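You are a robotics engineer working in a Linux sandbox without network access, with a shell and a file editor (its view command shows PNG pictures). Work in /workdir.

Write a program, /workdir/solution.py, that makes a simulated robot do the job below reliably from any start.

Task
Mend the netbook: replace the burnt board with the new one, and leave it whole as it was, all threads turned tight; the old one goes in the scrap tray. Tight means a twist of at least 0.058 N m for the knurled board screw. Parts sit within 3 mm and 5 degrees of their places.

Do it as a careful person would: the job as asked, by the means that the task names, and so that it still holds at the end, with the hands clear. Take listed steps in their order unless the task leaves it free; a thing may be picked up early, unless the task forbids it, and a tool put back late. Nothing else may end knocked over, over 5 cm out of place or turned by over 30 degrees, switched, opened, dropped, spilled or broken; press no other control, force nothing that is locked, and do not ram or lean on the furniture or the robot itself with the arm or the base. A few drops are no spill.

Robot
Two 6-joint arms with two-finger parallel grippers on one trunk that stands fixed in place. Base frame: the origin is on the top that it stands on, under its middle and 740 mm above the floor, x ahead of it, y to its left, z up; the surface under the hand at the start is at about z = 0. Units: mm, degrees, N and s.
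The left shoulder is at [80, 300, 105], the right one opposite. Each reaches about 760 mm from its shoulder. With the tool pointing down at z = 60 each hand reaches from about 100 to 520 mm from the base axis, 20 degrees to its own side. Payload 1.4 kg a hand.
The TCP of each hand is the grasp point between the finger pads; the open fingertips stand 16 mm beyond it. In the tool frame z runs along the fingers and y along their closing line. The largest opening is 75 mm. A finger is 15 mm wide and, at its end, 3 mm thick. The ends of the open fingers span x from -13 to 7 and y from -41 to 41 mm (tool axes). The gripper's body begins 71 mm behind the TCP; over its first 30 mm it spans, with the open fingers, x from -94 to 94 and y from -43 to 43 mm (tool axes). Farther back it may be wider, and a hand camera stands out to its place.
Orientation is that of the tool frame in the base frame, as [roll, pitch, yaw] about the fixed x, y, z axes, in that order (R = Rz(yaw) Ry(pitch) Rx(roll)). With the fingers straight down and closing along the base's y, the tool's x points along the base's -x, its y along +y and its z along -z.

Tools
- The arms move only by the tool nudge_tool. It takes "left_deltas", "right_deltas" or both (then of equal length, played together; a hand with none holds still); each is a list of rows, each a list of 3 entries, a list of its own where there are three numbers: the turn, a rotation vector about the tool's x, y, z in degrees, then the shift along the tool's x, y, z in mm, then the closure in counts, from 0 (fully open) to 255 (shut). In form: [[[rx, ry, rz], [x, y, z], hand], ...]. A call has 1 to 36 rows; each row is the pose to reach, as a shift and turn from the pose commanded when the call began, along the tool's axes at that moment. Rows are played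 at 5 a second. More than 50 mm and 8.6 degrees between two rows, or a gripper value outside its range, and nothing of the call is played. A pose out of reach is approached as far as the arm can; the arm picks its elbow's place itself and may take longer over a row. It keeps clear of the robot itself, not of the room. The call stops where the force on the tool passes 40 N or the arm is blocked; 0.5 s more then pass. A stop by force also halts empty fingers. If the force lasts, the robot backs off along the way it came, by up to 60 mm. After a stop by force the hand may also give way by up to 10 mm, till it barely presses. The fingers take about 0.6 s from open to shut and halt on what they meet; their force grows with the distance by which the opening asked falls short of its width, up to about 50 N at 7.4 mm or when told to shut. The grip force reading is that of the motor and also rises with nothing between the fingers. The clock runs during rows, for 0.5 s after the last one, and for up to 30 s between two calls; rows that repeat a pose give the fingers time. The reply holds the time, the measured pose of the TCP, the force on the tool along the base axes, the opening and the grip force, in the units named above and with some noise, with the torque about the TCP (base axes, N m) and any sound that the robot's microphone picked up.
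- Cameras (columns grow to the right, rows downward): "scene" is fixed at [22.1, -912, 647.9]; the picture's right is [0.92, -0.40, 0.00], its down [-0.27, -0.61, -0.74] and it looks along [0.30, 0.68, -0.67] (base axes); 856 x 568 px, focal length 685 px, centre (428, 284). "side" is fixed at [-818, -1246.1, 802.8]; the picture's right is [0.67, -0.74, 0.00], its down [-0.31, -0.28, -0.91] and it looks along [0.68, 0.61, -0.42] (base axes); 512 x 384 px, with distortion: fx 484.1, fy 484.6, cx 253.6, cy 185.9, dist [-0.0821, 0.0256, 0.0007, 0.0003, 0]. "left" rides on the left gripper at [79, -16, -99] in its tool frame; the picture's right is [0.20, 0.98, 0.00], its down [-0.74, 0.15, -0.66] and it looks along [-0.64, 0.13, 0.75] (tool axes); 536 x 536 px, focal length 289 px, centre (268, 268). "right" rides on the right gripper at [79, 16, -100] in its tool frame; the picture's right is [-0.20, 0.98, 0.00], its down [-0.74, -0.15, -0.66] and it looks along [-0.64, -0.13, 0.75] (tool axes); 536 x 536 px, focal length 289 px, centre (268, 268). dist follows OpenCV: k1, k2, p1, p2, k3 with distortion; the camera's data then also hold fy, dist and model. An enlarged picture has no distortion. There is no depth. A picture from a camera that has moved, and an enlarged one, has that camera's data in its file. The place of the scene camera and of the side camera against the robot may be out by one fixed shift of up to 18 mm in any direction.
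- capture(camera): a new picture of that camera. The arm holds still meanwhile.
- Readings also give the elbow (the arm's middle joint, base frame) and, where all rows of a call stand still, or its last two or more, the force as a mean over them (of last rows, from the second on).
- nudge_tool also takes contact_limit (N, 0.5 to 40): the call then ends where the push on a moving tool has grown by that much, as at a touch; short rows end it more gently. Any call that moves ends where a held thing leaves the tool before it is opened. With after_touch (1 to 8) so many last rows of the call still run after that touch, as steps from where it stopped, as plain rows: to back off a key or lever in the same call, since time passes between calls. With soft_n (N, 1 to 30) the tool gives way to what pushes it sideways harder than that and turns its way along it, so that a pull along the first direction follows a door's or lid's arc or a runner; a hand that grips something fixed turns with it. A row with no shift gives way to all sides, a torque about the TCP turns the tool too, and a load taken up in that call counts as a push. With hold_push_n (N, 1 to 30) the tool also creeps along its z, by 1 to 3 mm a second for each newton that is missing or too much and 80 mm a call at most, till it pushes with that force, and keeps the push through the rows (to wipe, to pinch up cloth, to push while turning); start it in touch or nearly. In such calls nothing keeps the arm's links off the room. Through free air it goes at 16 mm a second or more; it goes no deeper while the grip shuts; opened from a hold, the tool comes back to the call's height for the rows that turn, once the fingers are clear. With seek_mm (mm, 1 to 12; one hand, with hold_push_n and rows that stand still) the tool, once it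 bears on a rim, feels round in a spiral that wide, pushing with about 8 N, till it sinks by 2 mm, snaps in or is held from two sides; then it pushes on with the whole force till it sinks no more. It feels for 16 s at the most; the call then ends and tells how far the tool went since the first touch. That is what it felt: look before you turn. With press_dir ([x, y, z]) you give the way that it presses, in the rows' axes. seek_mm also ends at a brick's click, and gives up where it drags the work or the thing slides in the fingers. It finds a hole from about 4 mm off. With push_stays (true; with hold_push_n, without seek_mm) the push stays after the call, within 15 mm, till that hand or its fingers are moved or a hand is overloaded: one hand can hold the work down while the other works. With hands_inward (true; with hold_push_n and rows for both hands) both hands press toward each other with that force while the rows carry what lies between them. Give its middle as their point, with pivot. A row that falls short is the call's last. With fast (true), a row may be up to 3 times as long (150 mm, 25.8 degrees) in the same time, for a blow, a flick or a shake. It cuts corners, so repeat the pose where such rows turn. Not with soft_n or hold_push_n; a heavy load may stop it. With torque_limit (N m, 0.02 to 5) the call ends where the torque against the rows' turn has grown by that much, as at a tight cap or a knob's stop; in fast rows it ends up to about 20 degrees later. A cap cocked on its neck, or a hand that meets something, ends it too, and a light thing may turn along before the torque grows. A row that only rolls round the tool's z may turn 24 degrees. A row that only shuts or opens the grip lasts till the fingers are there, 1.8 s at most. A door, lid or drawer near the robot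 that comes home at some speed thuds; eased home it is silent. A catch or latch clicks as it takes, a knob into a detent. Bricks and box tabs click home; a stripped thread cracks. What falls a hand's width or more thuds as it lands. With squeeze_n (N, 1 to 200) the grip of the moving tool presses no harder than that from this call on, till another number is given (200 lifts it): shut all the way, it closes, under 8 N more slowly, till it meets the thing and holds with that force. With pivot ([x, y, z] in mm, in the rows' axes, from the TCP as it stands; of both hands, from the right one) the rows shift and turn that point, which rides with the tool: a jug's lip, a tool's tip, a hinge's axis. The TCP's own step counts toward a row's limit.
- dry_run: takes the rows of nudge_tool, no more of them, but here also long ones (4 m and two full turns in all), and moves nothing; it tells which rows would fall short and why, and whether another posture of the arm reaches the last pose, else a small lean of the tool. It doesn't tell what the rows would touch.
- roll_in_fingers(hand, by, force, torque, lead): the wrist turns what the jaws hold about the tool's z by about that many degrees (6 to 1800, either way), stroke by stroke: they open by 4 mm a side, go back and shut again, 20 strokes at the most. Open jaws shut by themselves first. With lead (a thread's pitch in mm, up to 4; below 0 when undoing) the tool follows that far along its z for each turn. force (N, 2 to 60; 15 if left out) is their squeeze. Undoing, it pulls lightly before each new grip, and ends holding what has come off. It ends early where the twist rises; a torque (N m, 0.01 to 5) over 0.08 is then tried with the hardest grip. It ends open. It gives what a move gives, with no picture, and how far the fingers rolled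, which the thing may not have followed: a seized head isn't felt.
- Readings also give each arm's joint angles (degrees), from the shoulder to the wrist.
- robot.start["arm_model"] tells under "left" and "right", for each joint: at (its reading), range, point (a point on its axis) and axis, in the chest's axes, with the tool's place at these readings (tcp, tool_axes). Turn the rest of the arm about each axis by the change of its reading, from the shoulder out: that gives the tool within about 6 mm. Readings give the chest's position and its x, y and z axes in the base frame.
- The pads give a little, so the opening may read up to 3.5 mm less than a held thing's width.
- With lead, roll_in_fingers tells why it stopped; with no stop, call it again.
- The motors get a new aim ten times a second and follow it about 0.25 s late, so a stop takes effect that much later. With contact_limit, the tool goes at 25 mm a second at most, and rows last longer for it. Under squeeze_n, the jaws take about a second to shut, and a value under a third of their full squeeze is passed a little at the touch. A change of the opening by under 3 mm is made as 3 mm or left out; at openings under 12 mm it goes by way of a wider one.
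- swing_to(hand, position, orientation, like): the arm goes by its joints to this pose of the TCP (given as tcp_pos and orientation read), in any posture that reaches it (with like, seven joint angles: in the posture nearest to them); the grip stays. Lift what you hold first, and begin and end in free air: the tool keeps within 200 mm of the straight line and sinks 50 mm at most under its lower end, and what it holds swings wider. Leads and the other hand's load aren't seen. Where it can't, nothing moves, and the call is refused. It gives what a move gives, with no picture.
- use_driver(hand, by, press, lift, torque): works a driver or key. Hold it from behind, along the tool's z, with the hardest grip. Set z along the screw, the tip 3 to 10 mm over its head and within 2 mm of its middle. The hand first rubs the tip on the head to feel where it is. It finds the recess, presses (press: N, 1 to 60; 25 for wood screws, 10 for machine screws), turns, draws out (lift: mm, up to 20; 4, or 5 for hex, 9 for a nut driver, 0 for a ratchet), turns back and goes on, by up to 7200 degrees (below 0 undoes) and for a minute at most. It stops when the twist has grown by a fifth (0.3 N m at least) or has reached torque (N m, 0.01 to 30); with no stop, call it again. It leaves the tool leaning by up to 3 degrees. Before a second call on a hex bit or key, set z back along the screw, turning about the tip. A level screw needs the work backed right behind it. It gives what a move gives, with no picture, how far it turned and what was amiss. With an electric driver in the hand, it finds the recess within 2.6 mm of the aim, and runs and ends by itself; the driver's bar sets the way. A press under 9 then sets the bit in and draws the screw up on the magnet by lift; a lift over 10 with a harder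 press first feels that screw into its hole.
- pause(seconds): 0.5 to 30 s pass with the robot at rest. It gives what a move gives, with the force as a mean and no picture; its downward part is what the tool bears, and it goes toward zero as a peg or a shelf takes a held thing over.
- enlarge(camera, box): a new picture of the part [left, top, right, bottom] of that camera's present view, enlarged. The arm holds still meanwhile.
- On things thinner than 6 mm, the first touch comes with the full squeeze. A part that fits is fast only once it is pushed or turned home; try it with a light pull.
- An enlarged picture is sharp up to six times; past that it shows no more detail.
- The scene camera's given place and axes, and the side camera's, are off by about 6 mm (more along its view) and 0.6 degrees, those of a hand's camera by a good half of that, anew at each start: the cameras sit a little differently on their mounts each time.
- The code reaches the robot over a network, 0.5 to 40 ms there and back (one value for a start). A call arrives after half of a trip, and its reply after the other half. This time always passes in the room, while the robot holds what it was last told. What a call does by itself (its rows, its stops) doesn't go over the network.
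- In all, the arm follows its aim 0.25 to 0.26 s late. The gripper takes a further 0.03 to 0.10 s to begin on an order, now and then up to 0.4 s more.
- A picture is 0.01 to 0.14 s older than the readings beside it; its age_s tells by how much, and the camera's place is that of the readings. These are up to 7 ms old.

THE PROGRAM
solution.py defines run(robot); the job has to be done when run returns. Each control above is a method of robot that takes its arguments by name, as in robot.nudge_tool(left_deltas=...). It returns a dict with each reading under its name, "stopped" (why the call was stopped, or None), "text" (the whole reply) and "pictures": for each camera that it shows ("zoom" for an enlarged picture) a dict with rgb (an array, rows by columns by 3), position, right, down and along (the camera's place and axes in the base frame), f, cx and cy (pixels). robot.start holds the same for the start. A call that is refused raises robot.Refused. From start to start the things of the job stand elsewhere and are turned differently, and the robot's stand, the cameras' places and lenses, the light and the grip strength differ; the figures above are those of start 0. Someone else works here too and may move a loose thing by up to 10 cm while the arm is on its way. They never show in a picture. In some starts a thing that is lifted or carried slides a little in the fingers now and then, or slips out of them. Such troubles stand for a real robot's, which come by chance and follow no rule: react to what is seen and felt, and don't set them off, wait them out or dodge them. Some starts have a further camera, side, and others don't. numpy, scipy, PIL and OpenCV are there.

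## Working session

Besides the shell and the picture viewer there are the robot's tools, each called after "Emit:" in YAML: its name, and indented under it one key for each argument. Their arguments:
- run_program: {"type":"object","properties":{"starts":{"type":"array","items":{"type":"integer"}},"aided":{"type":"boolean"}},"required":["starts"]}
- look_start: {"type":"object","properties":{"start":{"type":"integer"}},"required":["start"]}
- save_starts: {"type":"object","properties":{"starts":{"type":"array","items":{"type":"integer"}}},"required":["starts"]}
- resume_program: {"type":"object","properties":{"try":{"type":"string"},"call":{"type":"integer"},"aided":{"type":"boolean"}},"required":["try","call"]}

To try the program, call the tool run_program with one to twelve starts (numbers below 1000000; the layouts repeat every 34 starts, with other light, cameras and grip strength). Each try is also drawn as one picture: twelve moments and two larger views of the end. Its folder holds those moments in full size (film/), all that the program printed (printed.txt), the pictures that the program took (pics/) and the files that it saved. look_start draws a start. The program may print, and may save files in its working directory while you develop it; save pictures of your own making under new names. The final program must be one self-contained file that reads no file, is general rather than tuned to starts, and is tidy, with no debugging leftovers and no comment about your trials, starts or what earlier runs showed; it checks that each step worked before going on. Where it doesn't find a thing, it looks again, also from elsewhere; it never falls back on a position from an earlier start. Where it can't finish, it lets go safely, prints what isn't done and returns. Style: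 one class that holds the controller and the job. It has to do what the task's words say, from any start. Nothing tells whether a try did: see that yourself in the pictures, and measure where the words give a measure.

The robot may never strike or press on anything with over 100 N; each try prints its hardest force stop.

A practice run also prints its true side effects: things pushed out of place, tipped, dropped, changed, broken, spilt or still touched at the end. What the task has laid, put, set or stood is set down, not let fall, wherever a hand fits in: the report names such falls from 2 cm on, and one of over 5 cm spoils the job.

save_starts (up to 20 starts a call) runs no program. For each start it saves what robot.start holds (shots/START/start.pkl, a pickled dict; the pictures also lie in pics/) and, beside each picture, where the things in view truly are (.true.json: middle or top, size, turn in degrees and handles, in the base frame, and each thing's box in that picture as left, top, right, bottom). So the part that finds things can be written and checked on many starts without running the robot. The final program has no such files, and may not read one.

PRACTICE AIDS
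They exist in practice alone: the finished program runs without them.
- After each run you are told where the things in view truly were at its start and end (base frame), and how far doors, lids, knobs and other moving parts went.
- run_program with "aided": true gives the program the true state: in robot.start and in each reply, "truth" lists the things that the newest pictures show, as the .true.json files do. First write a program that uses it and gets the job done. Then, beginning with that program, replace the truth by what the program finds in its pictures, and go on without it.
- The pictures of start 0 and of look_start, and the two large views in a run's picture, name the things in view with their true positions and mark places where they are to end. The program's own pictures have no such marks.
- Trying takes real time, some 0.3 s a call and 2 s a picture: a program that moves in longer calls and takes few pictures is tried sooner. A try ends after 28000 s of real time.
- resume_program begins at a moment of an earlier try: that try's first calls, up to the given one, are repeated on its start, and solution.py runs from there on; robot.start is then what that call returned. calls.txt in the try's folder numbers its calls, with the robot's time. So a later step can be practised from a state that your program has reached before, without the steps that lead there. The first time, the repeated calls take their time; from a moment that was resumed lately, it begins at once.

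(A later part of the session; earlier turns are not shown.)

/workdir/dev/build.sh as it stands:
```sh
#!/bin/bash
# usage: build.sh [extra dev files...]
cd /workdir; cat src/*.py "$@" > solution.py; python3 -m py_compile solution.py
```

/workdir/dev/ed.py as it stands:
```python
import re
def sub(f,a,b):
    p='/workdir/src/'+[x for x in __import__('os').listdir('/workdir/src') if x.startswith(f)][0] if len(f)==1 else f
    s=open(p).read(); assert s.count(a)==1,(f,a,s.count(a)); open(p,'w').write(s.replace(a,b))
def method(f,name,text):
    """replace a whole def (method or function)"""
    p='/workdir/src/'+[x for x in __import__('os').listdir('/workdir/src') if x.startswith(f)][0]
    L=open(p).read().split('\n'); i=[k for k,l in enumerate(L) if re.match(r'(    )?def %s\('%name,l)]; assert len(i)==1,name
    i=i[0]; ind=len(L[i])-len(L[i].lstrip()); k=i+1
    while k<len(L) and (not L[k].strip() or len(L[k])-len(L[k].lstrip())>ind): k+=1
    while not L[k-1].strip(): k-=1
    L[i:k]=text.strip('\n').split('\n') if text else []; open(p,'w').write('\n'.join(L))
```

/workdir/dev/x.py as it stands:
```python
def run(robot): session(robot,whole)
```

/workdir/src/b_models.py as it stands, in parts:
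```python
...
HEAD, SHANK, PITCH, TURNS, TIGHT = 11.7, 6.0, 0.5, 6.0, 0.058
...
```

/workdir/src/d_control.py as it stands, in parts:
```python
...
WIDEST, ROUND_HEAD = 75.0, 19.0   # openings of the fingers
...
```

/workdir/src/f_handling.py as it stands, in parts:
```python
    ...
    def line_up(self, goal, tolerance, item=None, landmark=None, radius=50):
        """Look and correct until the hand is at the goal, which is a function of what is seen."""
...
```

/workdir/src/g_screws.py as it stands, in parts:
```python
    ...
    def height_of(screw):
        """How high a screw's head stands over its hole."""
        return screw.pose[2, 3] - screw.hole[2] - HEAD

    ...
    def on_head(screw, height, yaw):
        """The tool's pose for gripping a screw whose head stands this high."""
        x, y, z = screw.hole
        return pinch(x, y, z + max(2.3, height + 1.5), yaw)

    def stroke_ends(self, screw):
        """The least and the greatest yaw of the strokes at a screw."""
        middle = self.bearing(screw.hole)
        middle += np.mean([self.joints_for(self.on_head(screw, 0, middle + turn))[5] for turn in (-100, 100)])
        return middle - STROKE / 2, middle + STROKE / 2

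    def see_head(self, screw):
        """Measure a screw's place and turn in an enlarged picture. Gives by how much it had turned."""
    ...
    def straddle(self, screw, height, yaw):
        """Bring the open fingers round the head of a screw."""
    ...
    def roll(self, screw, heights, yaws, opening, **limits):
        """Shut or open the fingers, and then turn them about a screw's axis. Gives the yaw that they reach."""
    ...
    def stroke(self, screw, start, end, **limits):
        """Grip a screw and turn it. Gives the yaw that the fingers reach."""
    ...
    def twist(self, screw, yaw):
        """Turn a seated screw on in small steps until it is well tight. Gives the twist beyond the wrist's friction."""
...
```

```bash
cd /workdir; python3 dev/past.py 028; python3 dev/margins.py 028; awk '/==== tightening the second/,/==== setting the third/' runs/028_start232/trace.txt | tail -24 | cut -c1-210
```

```text
12
[[-6.82 11.48 30.57 32.3  35.4  41.28 45.44]
 [16.08 34.58 55.72 58.67 61.88 69.66 74.24]
 [ 0.09  0.1   0.1   0.11  0.12  0.16  0.2 ]
 [ 1.    1.    1.    1.    1.    1.45  2.  ]
 [ 1.    1.    1.    1.    1.    1.    1.  ]]
10 2 0.158 0.03
26 1 0.115 0.0
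34 10 0.063 0.025
42 16 0.092 0.034
50 12 0.115 0.028
58 9 0.133 0.031
66 1 0.112 0.0
74 1 0.192 0.0
204 tf:-6.1 ts:-5.8 tt:-5.9 ef:-2.0 es:-2.9 et:-3.0 | lu [4, 4, 9] | park [(314, 66, 22), (287, -111, 24)] F 18@688
229 tf:-5.9 ts:-5.8 tt:-5.9 ef:-0.4,-0.3,-3.6 es:-2.9 et:0.0,-2.9 | lu [6, 7, 8] | park [(286, -96, 23), (313, -66, 23)] F 17@363
232 tf:-6.0 ts:-5.4 tt:-0.1,-6.0 ef:-2.9 es:-2.9 et:-0.0,0.0,-3.0 | lu [5, 6, 6] | park [(285, -87, 22), (300, 66, 24), (326, -60, 23)] F 18@1010
236 tf:0.1,-5.9 ts:-5.8 tt:-5.9 ef:-2.9 es:-2.9 et:-3.0 | lu [6, 7, 7] | park [(286, -54, 23), (300, -108, 23)] F 17@953
780    take_bearings 365/0.75 [-0.36 -0.68 -0.03 -0.03  0.08 -0.14] at [ 73.59 100.47  32.72   0.34 136.58]
780    line_up calls 1 [-1.35  0.29  1.28  0.33 -0.04 -0.11]
781    see_head 56/1.00 56/1.00 [-0.31 -0.22  0.07 -0.   -0.    0.51] at [ 72.44 100.05  29.35   0.    96.73] grip 
782 !! None stopped in row 10 (right hand): the torque grew by the amount asked; the commanded pose is now the measured one
782 ?? ['stopped in row 10 (right hand): the torque grew by the amount asked; the commanded pose is now the measured one']
782    roll [70.92 99.51 32.3   1.17 20.18] 8.1 51.0 F [-3.8, -0.1, 0.2] Mz -0.11 t 858.0
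783    roll [ 73.87 100.39  32.92   0.25 136.88] 19.2 0.1 F [1.6, 2.7, -1.6] Mz -0.08 t 860.1
784    take_bearings 379/0.77 [-0.1   0.93 -0.04  0.03 -0.09  0.07] at [ 73.77 101.32  32.88   0.17 136.96]
786    take_bearings 377/0.77 [-0.07 -0.32 -0.06 -0.01  0.09  0.01] at [ 71.59 100.19  33.78   0.19 136.96]
786    line_up calls 3 [ 0.64  0.56  0.23 -0.19  0.04 -0.49]
787    see_head 56/1.00 56/1.00 [-0.38 -0.25  0.17 -0.   -0.   -1.29] at [ 72.37 100.02  29.21   0.   -20.85] grip 
788    roll [ 74.16 101.26  34.06   0.45 131.26] 19.2 0.1 F [-4.2, -3.0, -1.2] Mz 0.04 t 862.1
789    roll [ 74.31 101.11  33.94   0.44 125.46] 19.2 0.0 F [-5.8, -3.4, -1.4] Mz 0.05 t 863.0
790    roll [ 74.13 100.36  33.31   0.45 119.46] 19.2 0.0 F [-3.0, -3.2, -0.8] Mz 0.03 t 863.9
791    roll [ 74.06 100.59  33.29   0.37 113.16] 19.2 0.0 F [-4.0, -2.8, 0.2] Mz 0.05 t 864.9
792    roll [ 73.76 101.03  33.16   0.18 107.36] 19.2 0.1 F [-5.7, -2.3, -1.2] Mz 0.09 t 865.8
793    roll [ 74.22 101.07  33.82   0.53 101.46] 19.2 0.0 F [-2.2, -0.4, -0.3] Mz 0.05 t 866.7
794    roll [ 71.97 100.64  33.58   0.37  96.66] 8.1 51.5 F [-5.4, -3.6, 1.1] Mz 0.33 t 867.8
795    roll [ 72.1  100.09  33.54   0.42  90.46] 8.1 50.6 F [-8.0, -4.5, -0.2] Mz 0.26 t 868.7
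796    roll [72.5  99.73 33.6   0.29 84.46] 8.1 51.4 F [-7.4, -3.4, 1.1] Mz 0.18 t 869.6
797    roll [72.5  99.6  33.57  0.67 78.56] 8.1 50.8 F [-7.5, -3.8, -0.2] Mz 0.24 t 870.6
798    twist 0.20083333333333334 calls 11 undone -0.22 
798 ## checkpoint after tightening the second screw t 871.5
798 ==== setting the third screw
```

```bash
cd /workdir; grep -h "   twist " runs/02[2-8]_*/trace.txt | awk '{printf "%.2f\n",$3}' | sort -n | uniq -c; grep -h "   twist " runs/028*/trace.txt; grep -l -i "crack\|strip" runs/*/trace.txt runs/*/printed.txt 2>/dev/null | head; grep -h '!!' runs/02[2-8]_*/trace.txt | cut -d' ' -f3- | sed 's/[0-9]\+/N/g' | cut -c1-100 | sort | uniq -c | sort -rn | head -20
```

```text
      3 0.00
      2 0.01
      2 0.02
      1 0.08
      5 0.09
     38 0.10
     26 0.11
     19 0.12
     11 0.13
     10 0.14
      4 0.15
      4 0.16
      1 0.20
616    twist 0.10750000000000001 calls 12 undone -0.08 
764    twist 0.09999999999999998 calls 11 undone -0.10 
909    twist 0.1175 calls 11 undone -0.09 
657    twist 0.11833333333333335 calls 11 undone -0.10 
801    twist 0.10166666666666668 calls 13 undone -0.09 
955    twist 0.11000000000000001 calls 11 undone -0.08 
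650    twist 0.11749999999999997 calls 12 undone -0.09 
798    twist 0.20083333333333334 calls 11 undone -0.22 
974    twist 0.12166666666666667 calls 12 undone -0.11 
620    twist 0.09583333333333333 calls 12 undone -0.10 
752    twist 0.09416666666666668 calls 11 undone -0.10 
911    twist 0.10499999999999995 calls 11 undone -0.09 
    129 None stopped in row N (right hand): the torque grew by the amount asked; the commanded pose is now t
     90 pop None
     80 snap None
     11 None stopped in row N (right hand): the held thing left the tool; the commanded pose is now the meas
      1 None stopped in row N (right hand): the force on the tool passed its limit at N N (the readings are 
```

```bash
cd /workdir; python3 - <<'E'
exec(open('/workdir/dev/ed.py').read())
method('g','turn_back','''
    def turn_back(self, screw, reached, start):
        """Let go of a screw, turn the fingers back, and see how far it had followed them."""
        height = self.height_of(screw)
        self.roll(screw, (height, height), (reached, start), ROUND_HEAD)
        self.line_up(lambda: self.on_head(screw, height, start), 1.5, landmark=screw.landmark, radius=0)
        screw.undone += self.see_head(screw) / 360
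''')
method('g','tighten','''
    def tighten(self, screw):
        """Turn a screw down onto the new board, by the count of its turns or until it resists, and then tight."""
        low, high = self.stroke_ends(screw)
        self.straddle(screw, PITCH * max(screw.undone, 0), high)
        resists = False
        for _ in range(24):
            if screw.undone > (0.1 if resists else -0.05):
                reached = self.stroke(screw, high, max(low, high - 360 * (screw.undone + 0.1)), torque_limit=0.07)
                resists = self.reply['stopped']
                self.turn_back(screw, reached, high)
            elif self.twist(screw, high) > 1.15 * TIGHT:
                return
            else:
                self.straddle(screw, 0, high)
        raise RuntimeError('the %s does not draw tight' % screw.name)
''')
E
dev/build.sh dev/harness.py dev/x.py
```

```text
(no output)
```

Emit:
run_program:
  starts: [205,207,208,211,214,218,225,237,210,216,221,234]

```text
start 205: the program ran to its end; ended at 1158 s after 1017 calls; force stops 0; side effects: none; picture: runs/029_start205/film.png
truly, at the start (base frame, mm): new board middle [288.0, 55.0, 17.0], turned 157.0 degrees; knurled board screw middle [353.0, -167.0, 19.0], turned -90.0 degrees; knurled board screw middle [286.0, -167.0, 19.0], turned -90.0 degrees; knurled board screw middle [286.0, -272.0, 19.0], turned -90.0 degrees; netbook cooler middle [332.0, -303.0, 20.0], turned -90.0 degrees; netbook battery middle [239.0, -257.0, 18.0], turned -90.0 degrees; burnt board middle [316.0, -219.0, 21.0], turned -90.0 degrees; scrap top [238.0, -520.0, 4.0], turned -76.0 degrees; netbook leaflet middle [532.0, -240.0, 133.0], turned -89.0 degrees; wiring chart middle [553.0, 375.0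, 133.0], turned -90.0 degrees; red power plug middle [242.0, 223.0, 6.0], turned 180.0 degrees; yellow network plug middle [277.0, 167.0, 7.0], turned 180.0 degrees; green data plug middle [207.0, 163.0, 5.0], turned 180.0 degrees; black power plug middle [172.0, 218.0, 6.0], turned 180.0 degrees; scrap tray middle [238.0, -520.0, 13.0], turned -76.0 degrees; foam pad middle [338.0, -21.0, 5.0], turned -116.0 degrees
truly, at the end (base frame, mm): new board middle [316.0, -219.0, 21.0], turned -90.0 degrees; knurled board screw middle [353.0, -167.0, 19.0], turned -169.0 degrees; knurled board screw middle [286.0, -167.0, 19.0], turned -172.0 degrees; knurled board screw middle [286.0, -272.0, 19.0], turned -172.0 degrees; netbook cooler middle [332.0, -303.0, 20.0], turned -90.0 degrees; netbook battery middle [239.0, -257.0, 18.0], turned -90.0 degrees; burnt board middle [240.0, -521.0, 10.0], turned -75.0 degrees; scrap top [238.0, -520.0, 4.0], turned -76.0 degrees; wiring chart middle [553.0, 375.0, 133.0], turned -90.0 degrees; red power plug middle [242.0, 223.0, 6.0], turned 180.0 degrees; yellow network plug middle [277.0, 167.0, 7.0], turned 180.0 degrees; netbook leaflet middle [532.0, -240.0, 133.0], turned -89.0 degrees; foam pad middle [338.0, -21.0, 5.0], turned -116.0 degrees; green data plug middle [207.0, 163.0, 5.0], turned 180.0 degrees; black power plug middle [172.0, 218.0, 6.0], turned 180.0 degrees; scrap tray middle [238.0, -520.0, 13.0], turned -76.0 degrees
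mended; twists [0.095, 0.11, 0.095]
real time 1167 cpu 61

start 207: the program ran to its end; ended at 1078 s after 951 calls; force stops 0; side effects: none; picture: runs/029_start207/film.png
truly, at the start (base frame, mm): new board middle [297.0, -138.0, 18.0], turned -20.0 degrees; knurled board screw middle [403.0, -267.0, 19.0], turned -90.0 degrees; knurled board screw middle [336.0, -267.0, 19.0], turned -90.0 degrees; knurled board screw middle [336.0, -372.0, 19.0], turned -90.0 degrees; netbook cooler middle [382.0, -403.0, 20.0], turned -90.0 degrees; netbook battery middle [289.0, -357.0, 18.0], turned -90.0 degrees; burnt board middle [366.0, -319.0, 21.0], turned -90.0 degrees; scrap top [374.0, -620.0, 4.0], turned -90.0 degrees; wiring chart middle [603.0, 275.0, 133.0], turned -90.0 degrees; netbook leaflet middle [593.0, -393.0, 133.0], turned -92.0 degrees; foam pad middle [387.0, -105.0, 5.0], turned -90.0 degrees; red power plug middle [292.0, 123.0, 6.0], turned 180.0 degrees; black power plug middle [222.0, 118.0, 6.0], turned 180.0 degrees; green data plug middle [257.0, 63.0, 5.0], turned 180.0 degrees; blue data plug middle [187.0, 73.0, 5.0], turned 180.0 degrees; scrap tray middle [374.0, -620.0, 13.0], turned -90.0 degrees
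truly, at the end (base frame, mm): new board middle [367.0, -319.0, 21.0], turned -90.0 degrees; knurled board screw middle [403.0, -267.0, 19.0], turned -179.0 degrees; knurled board screw middle [336.0, -268.0, 19.0], turned -166.0 degrees; knurled board screw middle [336.0, -372.0, 19.0], turned -162.0 degrees; netbook cooler middle [382.0, -403.0, 20.0], turned -90.0 degrees; netbook battery middle [288.0, -358.0, 18.0], turned -90.0 degrees; burnt board middle [373.0, -621.0, 10.0], turned -90.0 degrees; scrap top [374.0, -620.0, 4.0], turned -90.0 degrees; wiring chart middle [603.0, 275.0, 133.0], turned -90.0 degrees; netbook leaflet middle [593.0, -393.0, 133.0], turned -92.0 degrees; foam pad middle [387.0, -105.0, 5.0], turned -90.0 degrees; black power plug middle [222.0, 118.0, 6.0], turned 180.0 degrees; scrap tray middle [374.0, -620.0, 13.0], turned -90.0 degrees; blue data plug middle [187.0, 73.0, 5.0], turned 180.0 degrees
mended; twists [0.112, 0.102, 0.096]
real time 1084 cpu 61

start 208: the program ran to its end; ended at 1072 s after 972 calls; force stops 0; side effects: none; picture: runs/029_start208/film.png
truly, at the start (base frame, mm): new board middle [433.0, 35.0, 16.0], turned -104.0 degrees; knurled board screw middle [403.0, -167.0, 19.0], turned -90.0 degrees; knurled board screw middle [336.0, -167.0, 19.0], turned -90.0 degrees; knurled board screw middle [336.0, -272.0, 19.0], turned -90.0 degrees; netbook cooler middle [382.0, -303.0, 20.0], turned -90.0 degrees; netbook battery middle [289.0, -257.0, 18.0], turned -90.0 degrees; burnt board middle [366.0, -219.0, 21.0], turned -90.0 degrees; scrap top [321.0, -513.0, 4.0], turned -95.0 degrees; red power plug middle [292.0, 223.0, 6.0], turned 180.0 degrees; netbook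 leaflet middle [598.0, -269.0, 133.0], turned -88.0 degrees; wiring chart middle [603.0, 375.0, 133.0], turned -90.0 degrees; black power plug middle [222.0, 218.0, 6.0], turned 180.0 degrees; green data plug middle [257.0, 163.0, 5.0], turned 180.0 degrees; scrap tray middle [321.0, -513.0, 13.0], turned -95.0 degrees; blue data plug middle [187.0, 173.0, 5.0], turned 180.0 degrees; foam pad middle [408.0, -25.0, 5.0], turned -78.0 degrees
truly, at the end (base frame, mm): new board middle [366.0, -220.0, 21.0], turned -90.0 degrees; knurled board screw middle [403.0, -167.0, 19.0], turned -170.0 degrees; knurled board screw middle [336.0, -167.0, 19.0], turned -178.0 degrees; knurled board screw middle [336.0, -271.0, 19.0], turned 177.0 degrees; netbook cooler middle [382.0, -303.0, 20.0], turned -91.0 degrees; netbook battery middle [288.0, -258.0, 18.0], turned -90.0 degrees; burnt board middle [322.0, -513.0, 10.0], turned -95.0 degrees; scrap top [321.0, -513.0, 4.0], turned -95.0 degrees; yellow network plug middle [327.0, 167.0, 7.0], turned 180.0 degrees; wiring chart middle [603.0, 375.0, 133.0], turned -90.0 degrees; netbook leaflet middle [598.0, -269.0, 133.0], turned -88.0 degrees; foam pad middle [408.0, -25.0, 5.0], turned -78.0 degrees; blue data plug middle [187.0, 173.0, 5.0], turned 180.0 degrees; scrap tray middle [321.0, -513.0, 13.0], turned -95.0 degrees
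mended; twists [0.119, 0.134, 0.148]
real time 1072 cpu 55

start 211: the program ran to its end; ended at 1118 s after 1024 calls; force stops 0; side effects: none; picture: runs/029_start211/film.png
truly, at the start (base frame, mm): new board middle [490.0, 20.0, 12.0], turned 75.0 degrees; knurled board screw middle [403.0, -167.0, 19.0], turned -90.0 degrees; knurled board screw middle [336.0, -167.0, 19.0], turned -90.0 degrees; knurled board screw middle [336.0, -272.0, 19.0], turned -90.0 degrees; netbook cooler middle [382.0, -303.0, 20.0], turned -90.0 degrees; netbook battery middle [289.0, -257.0, 18.0], turned -90.0 degrees; burnt board middle [366.0, -219.0, 21.0], turned -90.0 degrees; scrap top [295.0, -523.0, 4.0], turned -89.0 degrees; red power plug middle [292.0, 223.0, 6.0], turned 180.0 degrees; netbook leaflet middle [590.0, -281.0, 133.0], turned -90.0 degrees; yellow network plug middle [327.0, 167.0, 7.0], turned 180.0 degrees; wiring chart middle [603.0, 375.0, 133.0], turned -90.0 degrees; black power plug middle [222.0, 218.0, 6.0], turned 180.0 degrees; green data plug middle [257.0, 163.0, 5.0], turned 180.0 degrees; blue data plug middle [187.0, 173.0, 5.0], turned 180.0 degrees; scrap tray middle [295.0, -523.0, 13.0], turned -89.0 degrees
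truly, at the end (base frame, mm): new board middle [366.0, -219.0, 21.0], turned -90.0 degrees; knurled board screw middle [403.0, -168.0, 19.0], turned -173.0 degrees; knurled board screw middle [336.0, -168.0, 19.0], turned -174.0 degrees; knurled board screw middle [336.0, -272.0, 19.0], turned -175.0 degrees; netbook cooler middle [382.0, -303.0, 20.0], turned -90.0 degrees; netbook battery middle [288.0, -258.0, 18.0], turned -90.0 degrees; burnt board middle [295.0, -524.0, 10.0], turned -89.0 degrees; scrap top [295.0, -523.0, 4.0], turned -89.0 degrees; red power plug middle [292.0, 223.0, 6.0], turned 180.0 degrees; yellow network plug middle [327.0, 167.0, 7.0], turned 180.0 degrees; wiring chart middle [603.0, 375.0, 133.0], turned -90.0 degrees; black power plug middle [222.0, 218.0, 6.0], turned 180.0 degrees; green data plug middle [257.0, 163.0, 5.0], turned 180.0 degrees; netbook leaflet middle [590.0, -281.0, 133.0], turned -90.0 degrees; blue data plug middle [187.0, 173.0, 5.0], turned 180.0 degrees; foam pad middle [386.0, -9.0, 5.0], turned -89.0 degrees
Trouble in clearing the screw rack: the new board slipped out of the fingers.
mended; twists [0.103, 0.114, 0.113]
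real time 1108 cpu 61

start 214: the program ran to its end; ended at 1157 s after 1026 calls; force stops 0; side effects: none; picture: runs/029_start214/film.png
truly, at the start (base frame, mm): new board middle [463.0, 39.0, 15.0], turned 172.0 degrees; knurled board screw middle [403.0, -167.0, 19.0], turned -90.0 degrees; knurled board screw middle [336.0, -167.0, 19.0], turned -90.0 degrees; knurled board screw middle [336.0, -272.0, 19.0], turned -90.0 degrees; netbook cooler middle [382.0, -303.0, 20.0], turned -90.0 degrees; netbook battery middle [289.0, -257.0, 18.0], turned -90.0 degrees; burnt board middle [366.0, -219.0, 21.0], turned -90.0 degrees; scrap top [400.0, -525.0, 4.0], turned -83.0 degrees; red power plug middle [292.0, 223.0, 6.0], turned 180.0 degrees; yellow network plug middle [327.0, 167.0, 7.0], turned 180.0 degrees; netbook leaflet middle [602.0, -302.0, 133.0], turned -91.0 degrees; wiring chart middle [603.0, 375.0, 133.0], turned -90.0 degrees; black power plug middle [222.0, 218.0, 6.0], turned 180.0 degrees; green data plug middle [257.0, 163.0, 5.0], turned 180.0 degrees; scrap tray middle [400.0, -525.0, 13.0], turned -83.0 degrees; blue data plug middle [187.0, 173.0, 5.0], turned 180.0 degrees
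truly, at the end (base frame, mm): new board middle [366.0, -220.0, 21.0], turned -90.0 degrees; knurled board screw middle [336.0, -272.0, 19.0], turned -170.0 degrees; netbook cooler middle [382.0, -303.0, 20.0], turned -90.0 degrees; netbook battery middle [288.0, -258.0, 18.0], turned -90.0 degrees; burnt board middle [400.0, -525.0, 10.0], turned -83.0 degrees; scrap top [400.0, -525.0, 4.0], turned -83.0 degrees; red power plug middle [292.0, 223.0, 6.0], turned 180.0 degrees; yellow network plug middle [327.0, 167.0, 7.0], turned 180.0 degrees; wiring chart middle [603.0, 375.0, 133.0], turned -90.0 degrees; black power plug middle [222.0, 218.0, 6.0], turned 180.0 degrees; green data plug middle [257.0, 163.0, 5.0], turned 180.0 degrees; netbook leaflet middle [602.0, -302.0, 133.0], turned -91.0 degrees; blue data plug middle [187.0, 173.0, 5.0], turned 180.0 degrees; scrap tray middle [400.0, -525.0, 13.0], turned -83.0 degrees; foam pad middle [406.0, 8.0, 5.0], turned -78.0 degrees
mended; twists [0.102, 0.098, 0.11]
real time 1150 cpu 86

start 218: the program ran to its end; ended at 1099 s after 1044 calls; force stops 0; side effects: none; picture: runs/029_start218/film.png
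truly, at the start (base frame, mm): new board middle [410.0, 9.0, 16.0], turned 3.0 degrees; knurled board screw middle [403.0, -167.0, 19.0], turned -90.0 degrees; knurled board screw middle [336.0, -167.0, 19.0], turned -90.0 degrees; knurled board screw middle [336.0, -272.0, 19.0], turned -90.0 degrees; netbook cooler middle [382.0, -303.0, 20.0], turned -90.0 degrees; netbook battery middle [289.0, -257.0, 18.0], turned -90.0 degrees; burnt board middle [366.0, -219.0, 21.0], turned -90.0 degrees; scrap top [383.0, -533.0, 4.0], turned -76.0 degrees; red power plug middle [292.0, 223.0, 6.0], turned 180.0 degrees; yellow network plug middle [327.0, 167.0, 7.0], turned 180.0 degrees; netbook leaflet middle [601.0, -290.0, 133.0], turned -90.0 degrees; wiring chart middle [603.0, 375.0, 133.0], turned -90.0 degrees; black power plug middle [222.0, 218.0, 6.0], turned 180.0 degrees; green data plug middle [257.0, 163.0, 5.0], turned 180.0 degrees; scrap tray middle [383.0, -533.0, 13.0], turned -76.0 degrees; foam pad middle [420.0, -39.0, 5.0], turned -90.0 degrees
truly, at the end (base frame, mm): new board middle [366.0, -220.0, 21.0], turned -90.0 degrees; knurled board screw middle [403.0, -168.0, 19.0], turned -168.0 degrees; knurled board screw middle [336.0, -168.0, 19.0], turned -162.0 degrees; knurled board screw middle [336.0, -271.0, 19.0], turned -174.0 degrees; netbook cooler middle [382.0, -303.0, 20.0], turned -90.0 degrees; netbook battery middle [288.0, -258.0, 18.0], turned -90.0 degrees; burnt board middle [381.0, -532.0, 10.0], turned -77.0 degrees; scrap top [383.0, -533.0, 4.0], turned -76.0 degrees; red power plug middle [292.0, 223.0, 6.0], turned 180.0 degrees; yellow network plug middle [327.0, 167.0, 7.0], turned 180.0 degrees; wiring chart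 middle [603.0, 375.0, 133.0], turned -90.0 degrees; black power plug middle [222.0, 218.0, 6.0], turned 180.0 degrees; green data plug middle [257.0, 163.0, 5.0], turned 180.0 degrees; foam pad middle [420.0, -39.0, 5.0], turned -90.0 degrees; netbook leaflet middle [601.0, -290.0, 133.0], turned -90.0 degrees; scrap tray middle [383.0, -533.0, 13.0], turned -76.0 degrees
mended; twists [0.145, 0.106, 0.099]
real time 1115 cpu 59

start 225: the program ran to its end; ended at 1055 s after 980 calls; force stops 0; side effects: none; picture: runs/029_start225/film.png
truly, at the start (base frame, mm): new board middle [506.0, -15.0, 16.0], turned -24.0 degrees; knurled board screw middle [403.0, -217.0, 19.0], turned -90.0 degrees; knurled board screw middle [336.0, -217.0, 19.0], turned -90.0 degrees; knurled board screw middle [336.0, -322.0, 19.0], turned -90.0 degrees; netbook cooler middle [382.0, -353.0, 20.0], turned -90.0 degrees; netbook battery middle [289.0, -307.0, 18.0], turned -90.0 degrees; burnt board middle [366.0, -269.0, 21.0], turned -90.0 degrees; scrap top [337.0, -583.0, 4.0], turned -89.0 degrees; netbook leaflet middle [583.0, -380.0, 133.0], turned -90.0 degrees; wiring chart middle [603.0, 325.0, 133.0], turned -90.0 degrees; red power plug middle [292.0, 173.0, 6.0], turned 180.0 degrees; yellow network plug middle [327.0, 117.0, 7.0], turned 180.0 degrees; black power plug middle [222.0, 168.0, 6.0], turned 180.0 degrees; green data plug middle [257.0, 113.0, 5.0], turned 180.0 degrees; foam pad middle [447.0, -54.0, 5.0], turned -103.0 degrees; blue data plug middle [187.0, 123.0, 5.0], turned 180.0 degrees
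truly, at the end (base frame, mm): new board middle [366.0, -269.0, 21.0], turned -90.0 degrees; knurled board screw middle [403.0, -218.0, 19.0], turned -173.0 degrees; knurled board screw middle [336.0, -218.0, 19.0], turned -174.0 degrees; knurled board screw middle [336.0, -322.0, 19.0], turned -166.0 degrees; netbook cooler middle [382.0, -353.0, 20.0], turned -90.0 degrees; netbook battery middle [288.0, -307.0, 18.0], turned -90.0 degrees; burnt board middle [335.0, -581.0, 10.0], turned -90.0 degrees; scrap top [337.0, -583.0, 4.0], turned -89.0 degrees; wiring chart middle [603.0, 325.0, 133.0], turned -90.0 degrees; red power plug middle [292.0, 173.0, 6.0], turned 180.0 degrees; yellow network plug middle [327.0, 117.0, 7.0], turned 180.0 degrees; black power plug middle [222.0, 168.0, 6.0], turned 180.0 degrees; netbook leaflet middle [583.0, -380.0, 133.0], turned -90.0 degrees; green data plug middle [257.0, 113.0, 5.0], turned 180.0 degrees; scrap tray middle [337.0, -583.0, 13.0], turned -89.0 degrees; foam pad middle [447.0, -54.0, 5.0], turned -103.0 degrees
mended; twists [0.118, 0.116, 0.094]
real time 1081 cpu 57

start 237: the program ran to its end; ended at 1136 s after 1048 calls; force stops 0; side effects: none; picture: runs/029_start237/film.png
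truly, at the start (base frame, mm): new board middle [466.0, 37.0, 13.0], turned 84.0 degrees; knurled board screw middle [403.0, -167.0, 19.0], turned -90.0 degrees; knurled board screw middle [336.0, -167.0, 19.0], turned -90.0 degrees; knurled board screw middle [336.0, -272.0, 19.0], turned -90.0 degrees; netbook cooler middle [382.0, -303.0, 20.0], turned -90.0 degrees; netbook battery middle [289.0, -257.0, 18.0], turned -90.0 degrees; burnt board middle [366.0, -219.0, 21.0], turned -90.0 degrees; scrap top [353.0, -546.0, 4.0], turned -86.0 degrees; red power plug middle [292.0, 223.0, 6.0], turned 180.0 degrees; netbook leaflet middle [581.0, -272.0, 133.0], turned -90.0 degrees; yellow network plug middle [327.0, 167.0, 7.0], turned 180.0 degrees; wiring chart middle [603.0, 375.0, 133.0], turned -90.0 degrees; green data plug middle [257.0, 163.0, 5.0], turned 180.0 degrees; scrap tray middle [353.0, -546.0, 13.0], turned -86.0 degrees; foam pad middle [390.0, -25.0, 5.0], turned -85.0 degrees
truly, at the end (base frame, mm): new board middle [366.0, -220.0, 21.0], turned -90.0 degrees; knurled board screw middle [403.0, -167.0, 19.0], turned -172.0 degrees; knurled board screw middle [336.0, -168.0, 19.0], turned 176.0 degrees; knurled board screw middle [336.0, -272.0, 19.0], turned 176.0 degrees; netbook cooler middle [382.0, -303.0, 20.0], turned -90.0 degrees; netbook battery middle [289.0, -257.0, 18.0], turned -90.0 degrees; burnt board middle [356.0, -548.0, 10.0], turned -86.0 degrees; scrap top [353.0, -546.0, 4.0], turned -86.0 degrees; red power plug middle [292.0, 223.0, 6.0], turned 180.0 degrees; yellow network plug middle [327.0, 167.0, 7.0], turned 180.0 degrees; wiring chart middle [603.0, 375.0, 133.0], turned -90.0 degrees; green data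 plug middle [257.0, 163.0, 5.0], turned 180.0 degrees; netbook leaflet middle [581.0, -272.0, 133.0], turned -90.0 degrees; foam pad middle [390.0, -25.0, 5.0], turned -85.0 degrees; scrap tray middle [353.0, -546.0, 13.0], turned -86.0 degrees
Trouble in fitting the cooler: the cooler is not where it was last seen.
mended; twists [0.123, 0.118, 0.115]
real time 1168 cpu 77

start 210: the program ran to its end; ended at 1116 s after 1043 calls; force stops 1, the hardest at 42 N; side effects: none; picture: runs/029_start210/film.png
truly, at the start (base frame, mm): new board middle [366.0, 60.0, 17.0], turned -134.0 degrees; knurled board screw middle [403.0, -167.0, 19.0], turned -90.0 degrees; knurled board screw middle [336.0, -167.0, 19.0], turned -90.0 degrees; knurled board screw middle [336.0, -272.0, 19.0], turned -90.0 degrees; netbook cooler middle [382.0, -303.0, 20.0], turned -90.0 degrees; netbook battery middle [289.0, -257.0, 18.0], turned -90.0 degrees; burnt board middle [366.0, -219.0, 21.0], turned -90.0 degrees; scrap top [433.0, -538.0, 4.0], turned -96.0 degrees; yellow network plug middle [327.0, 167.0, 7.0], turned 180.0 degrees; wiring chart middle [603.0, 375.0, 133.0], turned -90.0 degrees; netbook leaflet middle [586.0, -175.0, 133.0], turned -90.0 degrees; green data plug middle [257.0, 163.0, 5.0], turned 180.0 degrees; scrap tray middle [433.0, -538.0, 13.0], turned -96.0 degrees; foam pad middle [387.0, -5.0, 5.0], turned -90.0 degrees
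truly, at the end (base frame, mm): new board middle [366.0, -219.0, 21.0], turned -90.0 degrees; knurled board screw middle [403.0, -168.0, 19.0], turned 175.0 degrees; knurled board screw middle [336.0, -168.0, 19.0], turned 171.0 degrees; knurled board screw middle [336.0, -271.0, 19.0], turned -177.0 degrees; netbook cooler middle [382.0, -303.0, 20.0], turned -90.0 degrees; netbook battery middle [288.0, -258.0, 18.0], turned -90.0 degrees; burnt board middle [434.0, -538.0, 10.0], turned 84.0 degrees; scrap top [433.0, -538.0, 4.0], turned -96.0 degrees; yellow network plug middle [327.0, 167.0, 7.0], turned 180.0 degrees; wiring chart middle [603.0, 375.0, 133.0], turned -90.0 degrees; green data plug middle [257.0, 163.0, 5.0], turned 180.0 degrees; netbook leaflet middle [586.0, -175.0, 133.0], turned -90.0 degrees; foam pad middle [387.0, -6.0, 5.0], turned -90.0 degrees; scrap tray middle [433.0, -538.0, 13.0], turned -96.0 degrees
Trouble in fitting the battery: stopped in row 1 (right hand): the force on the tool passed its limit at 42 N (the readings are from after the stop); the commanded pose is now the measured one.
mended; twists [0.116, 0.134, 0.122]
real time 1146 cpu 62

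start 216: the program ran to its end; ended at 1086 s after 987 calls; force stops 0; side effects: none; picture: runs/029_start216/film.png
truly, at the start (base frame, mm): new board middle [455.0, -1.0, 14.0], turned -45.0 degrees; knurled board screw middle [403.0, -217.0, 19.0], turned -90.0 degrees; knurled board screw middle [336.0, -217.0, 19.0], turned -90.0 degrees; knurled board screw middle [336.0, -322.0, 19.0], turned -90.0 degrees; netbook cooler middle [382.0, -353.0, 20.0], turned -90.0 degrees; netbook battery middle [289.0, -307.0, 18.0], turned -90.0 degrees; burnt board middle [366.0, -269.0, 21.0], turned -90.0 degrees; scrap top [352.0, -587.0, 4.0], turned -88.0 degrees; netbook leaflet middle [594.0, -326.0, 133.0], turned -91.0 degrees; wiring chart middle [603.0, 325.0, 133.0], turned -90.0 degrees; red power plug middle [292.0, 173.0, 6.0], turned 180.0 degrees; black power plug middle [222.0, 168.0, 6.0], turned 180.0 degrees; green data plug middle [257.0, 113.0, 5.0], turned 180.0 degrees; foam pad middle [383.0, -53.0, 5.0], turned -90.0 degrees; blue data plug middle [187.0, 123.0, 5.0], turned 180.0 degrees; scrap tray middle [352.0, -587.0, 13.0], turned -88.0 degrees
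truly, at the end (base frame, mm): new board middle [366.0, -269.0, 21.0], turned -90.0 degrees; knurled board screw middle [403.0, -218.0, 19.0], turned -179.0 degrees; knurled board screw middle [336.0, -218.0, 19.0], turned -176.0 degrees; knurled board screw middle [336.0, -321.0, 19.0], turned -171.0 degrees; netbook cooler middle [382.0, -353.0, 20.0], turned -90.0 degrees; netbook battery middle [289.0, -307.0, 18.0], turned -90.0 degrees; burnt board middle [352.0, -586.0, 10.0], turned -88.0 degrees; scrap top [352.0, -587.0, 4.0], turned -88.0 degrees; wiring chart middle [603.0, 325.0, 133.0], turned -90.0 degrees; red power plug middle [292.0, 173.0, 6.0], turned 180.0 degrees; black power plug middle [222.0, 168.0, 6.0], turned 180.0 degrees; netbook leaflet middle [594.0, -326.0, 133.0], turned -91.0 degrees; green data plug middle [257.0, 113.0, 5.0], turned 180.0 degrees; foam pad middle [383.0, -53.0, 5.0], turned -90.0 degrees; scrap tray middle [352.0, -587.0, 13.0], turned -88.0 degrees; blue data plug middle [187.0, 123.0, 5.0], turned 180.0 degrees
mended; twists [0.095, 0.113, 0.094]
real time 1069 cpu 59

start 221: the program ran to its end; ended at 1164 s after 1109 calls; force stops 0; side effects: none; picture: runs/029_start221/film.png
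truly, at the start (base frame, mm): new board middle [502.0, 12.0, 16.0], turned 103.0 degrees; knurled board screw middle [403.0, -167.0, 19.0], turned -90.0 degrees; knurled board screw middle [336.0, -167.0, 19.0], turned -90.0 degrees; knurled board screw middle [336.0, -272.0, 19.0], turned -90.0 degrees; netbook cooler middle [382.0, -303.0, 20.0], turned -90.0 degrees; netbook battery middle [289.0, -257.0, 18.0], turned -90.0 degrees; burnt board middle [366.0, -219.0, 21.0], turned -90.0 degrees; scrap top [310.0, -528.0, 4.0], turned -104.0 degrees; red power plug middle [292.0, 223.0, 6.0], turned 180.0 degrees; yellow network plug middle [327.0, 167.0, 7.0], turned 180.0 degrees; netbook leaflet middle [583.0, -343.0, 133.0], turned -89.0 degrees; wiring chart middle [603.0, 375.0, 133.0], turned -90.0 degrees; black power plug middle [222.0, 218.0, 6.0], turned 180.0 degrees; green data plug middle [257.0, 163.0, 5.0], turned 180.0 degrees; blue data plug middle [187.0, 173.0, 5.0], turned 180.0 degrees; scrap tray middle [310.0, -528.0, 13.0], turned -104.0 degrees
truly, at the end (base frame, mm): new board middle [366.0, -220.0, 21.0], turned -90.0 degrees; knurled board screw middle [403.0, -167.0, 19.0], turned 172.0 degrees; knurled board screw middle [336.0, -168.0, 19.0], turned -169.0 degrees; knurled board screw middle [336.0, -271.0, 19.0], turned -169.0 degrees; netbook cooler middle [382.0, -303.0, 20.0], turned -90.0 degrees; netbook battery middle [288.0, -258.0, 18.0], turned -90.0 degrees; burnt board middle [309.0, -529.0, 10.0], turned -104.0 degrees; scrap top [310.0, -528.0, 4.0], turned -104.0 degrees; red power plug middle [292.0, 223.0, 6.0], turned 180.0 degrees; yellow network plug middle [327.0, 167.0, 7.0], turned 180.0 degrees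; wiring chart middle [603.0, 375.0, 133.0], turned -90.0 degrees; black power plug middle [222.0, 218.0, 6.0], turned 180.0 degrees; green data plug middle [257.0, 163.0, 5.0], turned 180.0 degrees; netbook leaflet middle [583.0, -343.0, 133.0], turned -89.0 degrees; blue data plug middle [187.0, 173.0, 5.0], turned 180.0 degrees; foam pad middle [455.0, -37.0, 5.0], turned -93.0 degrees
Trouble in fitting the battery: the battery slipped out of the fingers.
mended; twists [0.111, 0.108, 0.099]
real time 1169 cpu 63

start 234: the program ran to its end; ended at 1109 s after 995 calls; force stops 0; side effects: none; picture: runs/029_start234/film.png
truly, at the start (base frame, mm): new board middle [335.0, 31.0, 18.0], turned -144.0 degrees; knurled board screw middle [403.0, -167.0, 19.0], turned -90.0 degrees; knurled board screw middle [336.0, -167.0, 19.0], turned -90.0 degrees; knurled board screw middle [336.0, -272.0, 19.0], turned -90.0 degrees; netbook cooler middle [382.0, -303.0, 20.0], turned -90.0 degrees; netbook battery middle [289.0, -257.0, 18.0], turned -90.0 degrees; burnt board middle [366.0, -219.0, 21.0], turned -90.0 degrees; scrap top [374.0, -542.0, 4.0], turned -95.0 degrees; red power plug middle [292.0, 223.0, 6.0], turned 180.0 degrees; yellow network plug middle [327.0, 167.0, 7.0], turned 180.0 degrees; netbook leaflet middle [578.0, -211.0, 133.0], turned -91.0 degrees; wiring chart middle [603.0, 375.0, 133.0], turned -90.0 degrees; black power plug middle [222.0, 218.0, 6.0], turned 180.0 degrees; green data plug middle [257.0, 163.0, 5.0], turned 180.0 degrees; scrap tray middle [374.0, -542.0, 13.0], turned -95.0 degrees; blue data plug middle [187.0, 173.0, 5.0], turned 180.0 degrees
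truly, at the end (base frame, mm): new board middle [366.0, -219.0, 21.0], turned -90.0 degrees; knurled board screw middle [403.0, -168.0, 19.0], turned -179.0 degrees; knurled board screw middle [336.0, -167.0, 19.0], turned -170.0 degrees; knurled board screw middle [336.0, -272.0, 19.0], turned -174.0 degrees; netbook cooler middle [382.0, -303.0, 20.0], turned -90.0 degrees; netbook battery middle [289.0, -257.0, 18.0], turned -90.0 degrees; burnt board middle [372.0, -543.0, 10.0], turned -95.0 degrees; scrap top [374.0, -542.0, 4.0], turned -95.0 degrees; red power plug middle [292.0, 223.0, 6.0], turned 180.0 degrees; yellow network plug middle [327.0, 167.0, 7.0], turned 180.0 degrees; wiring chart middle [603.0, 375.0, 133.0], turned -90.0 degrees; black power plug middle [222.0, 218.0, 6.0], turned 180.0 degrees; green data plug middle [257.0, 163.0, 5.0], turned 180.0 degrees; netbook leaflet middle [578.0, -211.0, 133.0], turned -91.0 degrees; blue data plug middle [187.0, 173.0, 5.0], turned 180.0 degrees; foam pad middle [387.0, 5.0, 5.0], turned -84.0 degrees
mended; twists [0.122, 0.095, 0.096]
real time 1131 cpu 61
```

```bash
cd /workdir; python3 dev/past.py 029; python3 dev/margins.py 029; python3 dev/events.py 029; awk '/==== fitting the battery/,/==== the last/' runs/029_start210/trace.txt | grep -A60 ' hold ' | head -64 | cut -c1-200
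```

```text
36
[[27.12 28.38 31.57 32.24 33.25 34.56 37.13]
 [50.33 52.88 55.23 56.73 61.28 73.03 74.93]
 [ 0.09  0.09  0.1   0.11  0.12  0.14  0.15]
 [ 0.    0.    0.    1.    1.    1.    1.  ]
 [ 1.    1.    1.    1.    1.    1.    1.  ]]
26 2 0.088 0.052
34 40 0.08 0.032
42 55 0.096 0.04
50 47 0.12 0.037
58 13 0.128 0.032
66 9 0.139 0.043
74 1 0.17 0.0
205 tf:-6.2 ts:-5.9 tt:-0.1,-6.0 ef:-2.9 es:-3.1 et:0.0,-3.0 | lu [5, 6, 6] | park [(287, -102, 22), (286, 69, 26), (286, -78, 25)] F 19@964
207 tf:-6.0 ts:-5.9 tt:-5.9 ef:-3.0 es:-3.0 et:-2.9 | lu [5, 5, 6] | park [(286, -60, 24), (287, -98, 23), (398, -72, 23)] F 18@902
208 tf:-6.0 ts:-5.5 tt:-6.0 ef:-2.8 es:-2.9 et:-3.0 | lu [8, 9, 11] | park [(315, 66, 21), (287, -113, 23)] F 20@962
210 tf:-6.0 ts:-5.4 tt:-6.1 ef:-3.0 es:-3.1 et:-2.9 | lu [5, 5, 7] | park [(286, -90, 23), (300, 66, 25), (355, -54, 24)] F 39@989
211 tf:-0.1,-6.0 ts:-5.8 tt:-6.0 ef:-3.2 es:-2.9 et:-2.9 | lu [6, 7, 11] | park [(287, -99, 21), (300, 66, 24), (301, -72, 20)] F 20@1014
214 tf:-5.9 ts:-5.9 tt:-5.9 ef:-2.7 es:-3.1 et:-3.1 | lu [5, 5, 6] | park [(328, -57, 26), (287, -89, 23), (287, 54, 22)] F 18@731
216 tf:0.1,-6.0 ts:-5.8 tt:-6.0 ef:-3.0 es:-2.9 et:-3.1 | lu [5, 5, 7] | park [(343, -102, 23), (357, -71, 22), (287, -59, 21)] F 18@936
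218 tf:-6.0 ts:-5.6 tt:-0.0,-6.0 ef:-0.0,-0.0,-1.8,-2.0 es:-2.9 et:0.1,-3.0 | lu [5, 8, 8] | park [(286, 69, 23), (341, -57, 23)] F 19@987
221 tf:-6.1 ts:0.1,-6.0 tt:-0.0,-6.1 ef:-2.8 es:-3.0 et:-2.9 | lu [6, 7, 10] | park [(301, -102, 22), (299, -75, 24)] F 17@1099
225 tf:-6.1 ts:-6.0 tt:-6.0 ef:-2.8 es:0.0,-3.0 et:-2.9 | lu [5, 6, 7] | park [(314, -65, 24), (286, -111, 23)] F 17@970
234 tf:-6.1 ts:-5.7 tt:-6.0 ef:-2.9 es:-3.2 et:-3.0 | lu [5, 6, 8] | park [(286, -86, 22), (286, 65, 22), (286, -59, 22)] F 19@945
237 tf:-5.9 ts:-5.9 tt:-5.9 ef:-2.9 es:-3.3 et:-3.0 | lu [5, 5, 6] | park [(287, -90, 21), (286, -60, 24), (285, 60, 24)] F 16@997
210 459:moved scrap tray [ 104. -240.   -6.]->[ 102. -274.   -6.]
211 48:OUT new board
214 501:moved new board [-105. -310.  -87.]->[ -87. -214.  -93.]
221 76:slide cooler 5mm 1deg; 1060:OUT battery
237 963:moved cooler [-123.  215.   90.]->[-139.  265.   90.]
1012    hold battery 47.7 33.9
1013 ?? ['stops so far: 1, the hardest at 42 N']
1014    refit battery 172/1.00 [-0.64  0.54 -0.16 -0.15 -0.29  0.22] at [-154.1   241.74   11.55    0.13  155.65]
1016 ?? ['stops so far: 1, the hardest at 42 N']
1016    travel [-54.9    7.89  56.98   0.2  -90.06] miss [1.35 2.97 2.61] lag [-0.29  0.04 -0.71  0.4  -1.3  -0.21] F [2.8, -0.2, -0.9]
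1017    refit battery 160/1.00 [ 0.09  0.05  0.02 -0.03 -0.36  0.02] at [-56.29   6.63  32.37   1.23  -0.32]
1017    take_bearings 433/0.78 [ 0.23 -0.43 -0.33  0.09  0.05  0.01] at [-56.02   4.49  54.03   1.02 -90.38]
1018 ?? ['stops so far: 1, the hardest at 42 N']
1019    refit battery 172/1.00 [-0.01 -0.03 -0.03 -0.02  0.    0.  ] at [-55.92   5.68  18.24   0.95  -0.7 ]
1019    take_bearings 466/0.82 [-0.01  0.15  0.41 -0.   -0.01  0.21] at [-55.88   4.04  40.67   0.83 -90.56]
1020 ?? ['stops so far: 1, the hardest at 42 N']
1021    refit battery 172/1.00 [ 0.    0.02  0.01  0.01  0.02 -0.  ] at [-55.36   8.83  16.2    0.58  -0.05]
1021    take_bearings 456/0.80 [-0.27 -0.23 -0.17  0.02  0.02 -0.13] at [-55.3    6.54  38.     0.68 -90.26]
1022 ?? ['stops so far: 1, the hardest at 42 N']
1023    refit battery 172/1.00 [-0.01 -0.03 -0.02 -0.    0.01  0.  ] at [-55.24  10.13  17.21   0.09  -0.08]
1023    take_bearings 478/0.82 [ 0.18 -0.12 -0.04 -0.1   0.06 -0.02] at [-54.91   7.83  39.16   0.22 -90.18]
1023    line_up calls 5 [ 0.06  0.03  0.83  0.02 -0.06  0.11]
1024 ?? ['stops so far: 1, the hardest at 42 N']
1025 ?? ['stops so far: 1, the hardest at 42 N']
1026 ?? ['stops so far: 1, the hardest at 42 N']
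1027 ?? ['stops so far: 1, the hardest at 42 N']
1028 ?? ['stops so far: 1, the hardest at 42 N']
1029 ?? ['stops so far: 1, the hardest at 42 N']
1030 ?? ['stops so far: 1, the hardest at 42 N']
1030    press (4, 14) calls 7 [-0.36  0.4  -6.6 ] F [1.1, -0.7, 8.3] over -0.4 False
1031    refit battery 172/1.00 [ 0.03  0.03  0.03 -0.   -0.08  0.  ] at [-55.44  10.47  10.61   0.2   -0.2 ]
1031    take_bearings 479/0.79 [ 0.45 -0.08  0.52  0.1  -0.13  0.02] at [-54.82   8.15  33.08   0.43 -90.26]
1032 ?? ['stops so far: 1, the hardest at 42 N']
1033 !! snap None
1033 ?? ['stops so far: 1, the hardest at 42 N']
1033    press (30, 15) calls 2 [-0.22  0.19 -1.42] F [2.2, -2.3, 17.3] over 1.2 True
1034 ?? ['stops so far: 1, the hardest at 42 N']
1035    refit battery 172/1.00 [-0.04 -0.07  0.05 -0.2   0.18  0.04] at [-55.01  10.53  10.27   0.31  -0.04]
1035    take_bearings 473/0.78 [ 0.02 -0.57 -0.18 -0.01 -0.01 -0.2 ] at [-54.82   7.67  31.99   0.6  -90.36]
1036 ?? ['stops so far: 1, the hardest at 42 N']
1037 ?? ['stops so far: 1, the hardest at 42 N']
1038 ?? ['stops so far: 1, the hardest at 42 N']
1039    take_bearings 643/0.76 [-0.35  1.81 -0.25  0.22  0.07  0.2 ] at [-55.74   6.62  60.1    0.7  -90.97]
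1039    refit battery 172/1.00 [-0.35  1.69  0.33  0.12  0.57  0.35] at [-54.97  10.09  10.16   0.4   -0.31]
1039 ## checkpoint after fitting the battery t 1111.7
1039 ==== the last check
```

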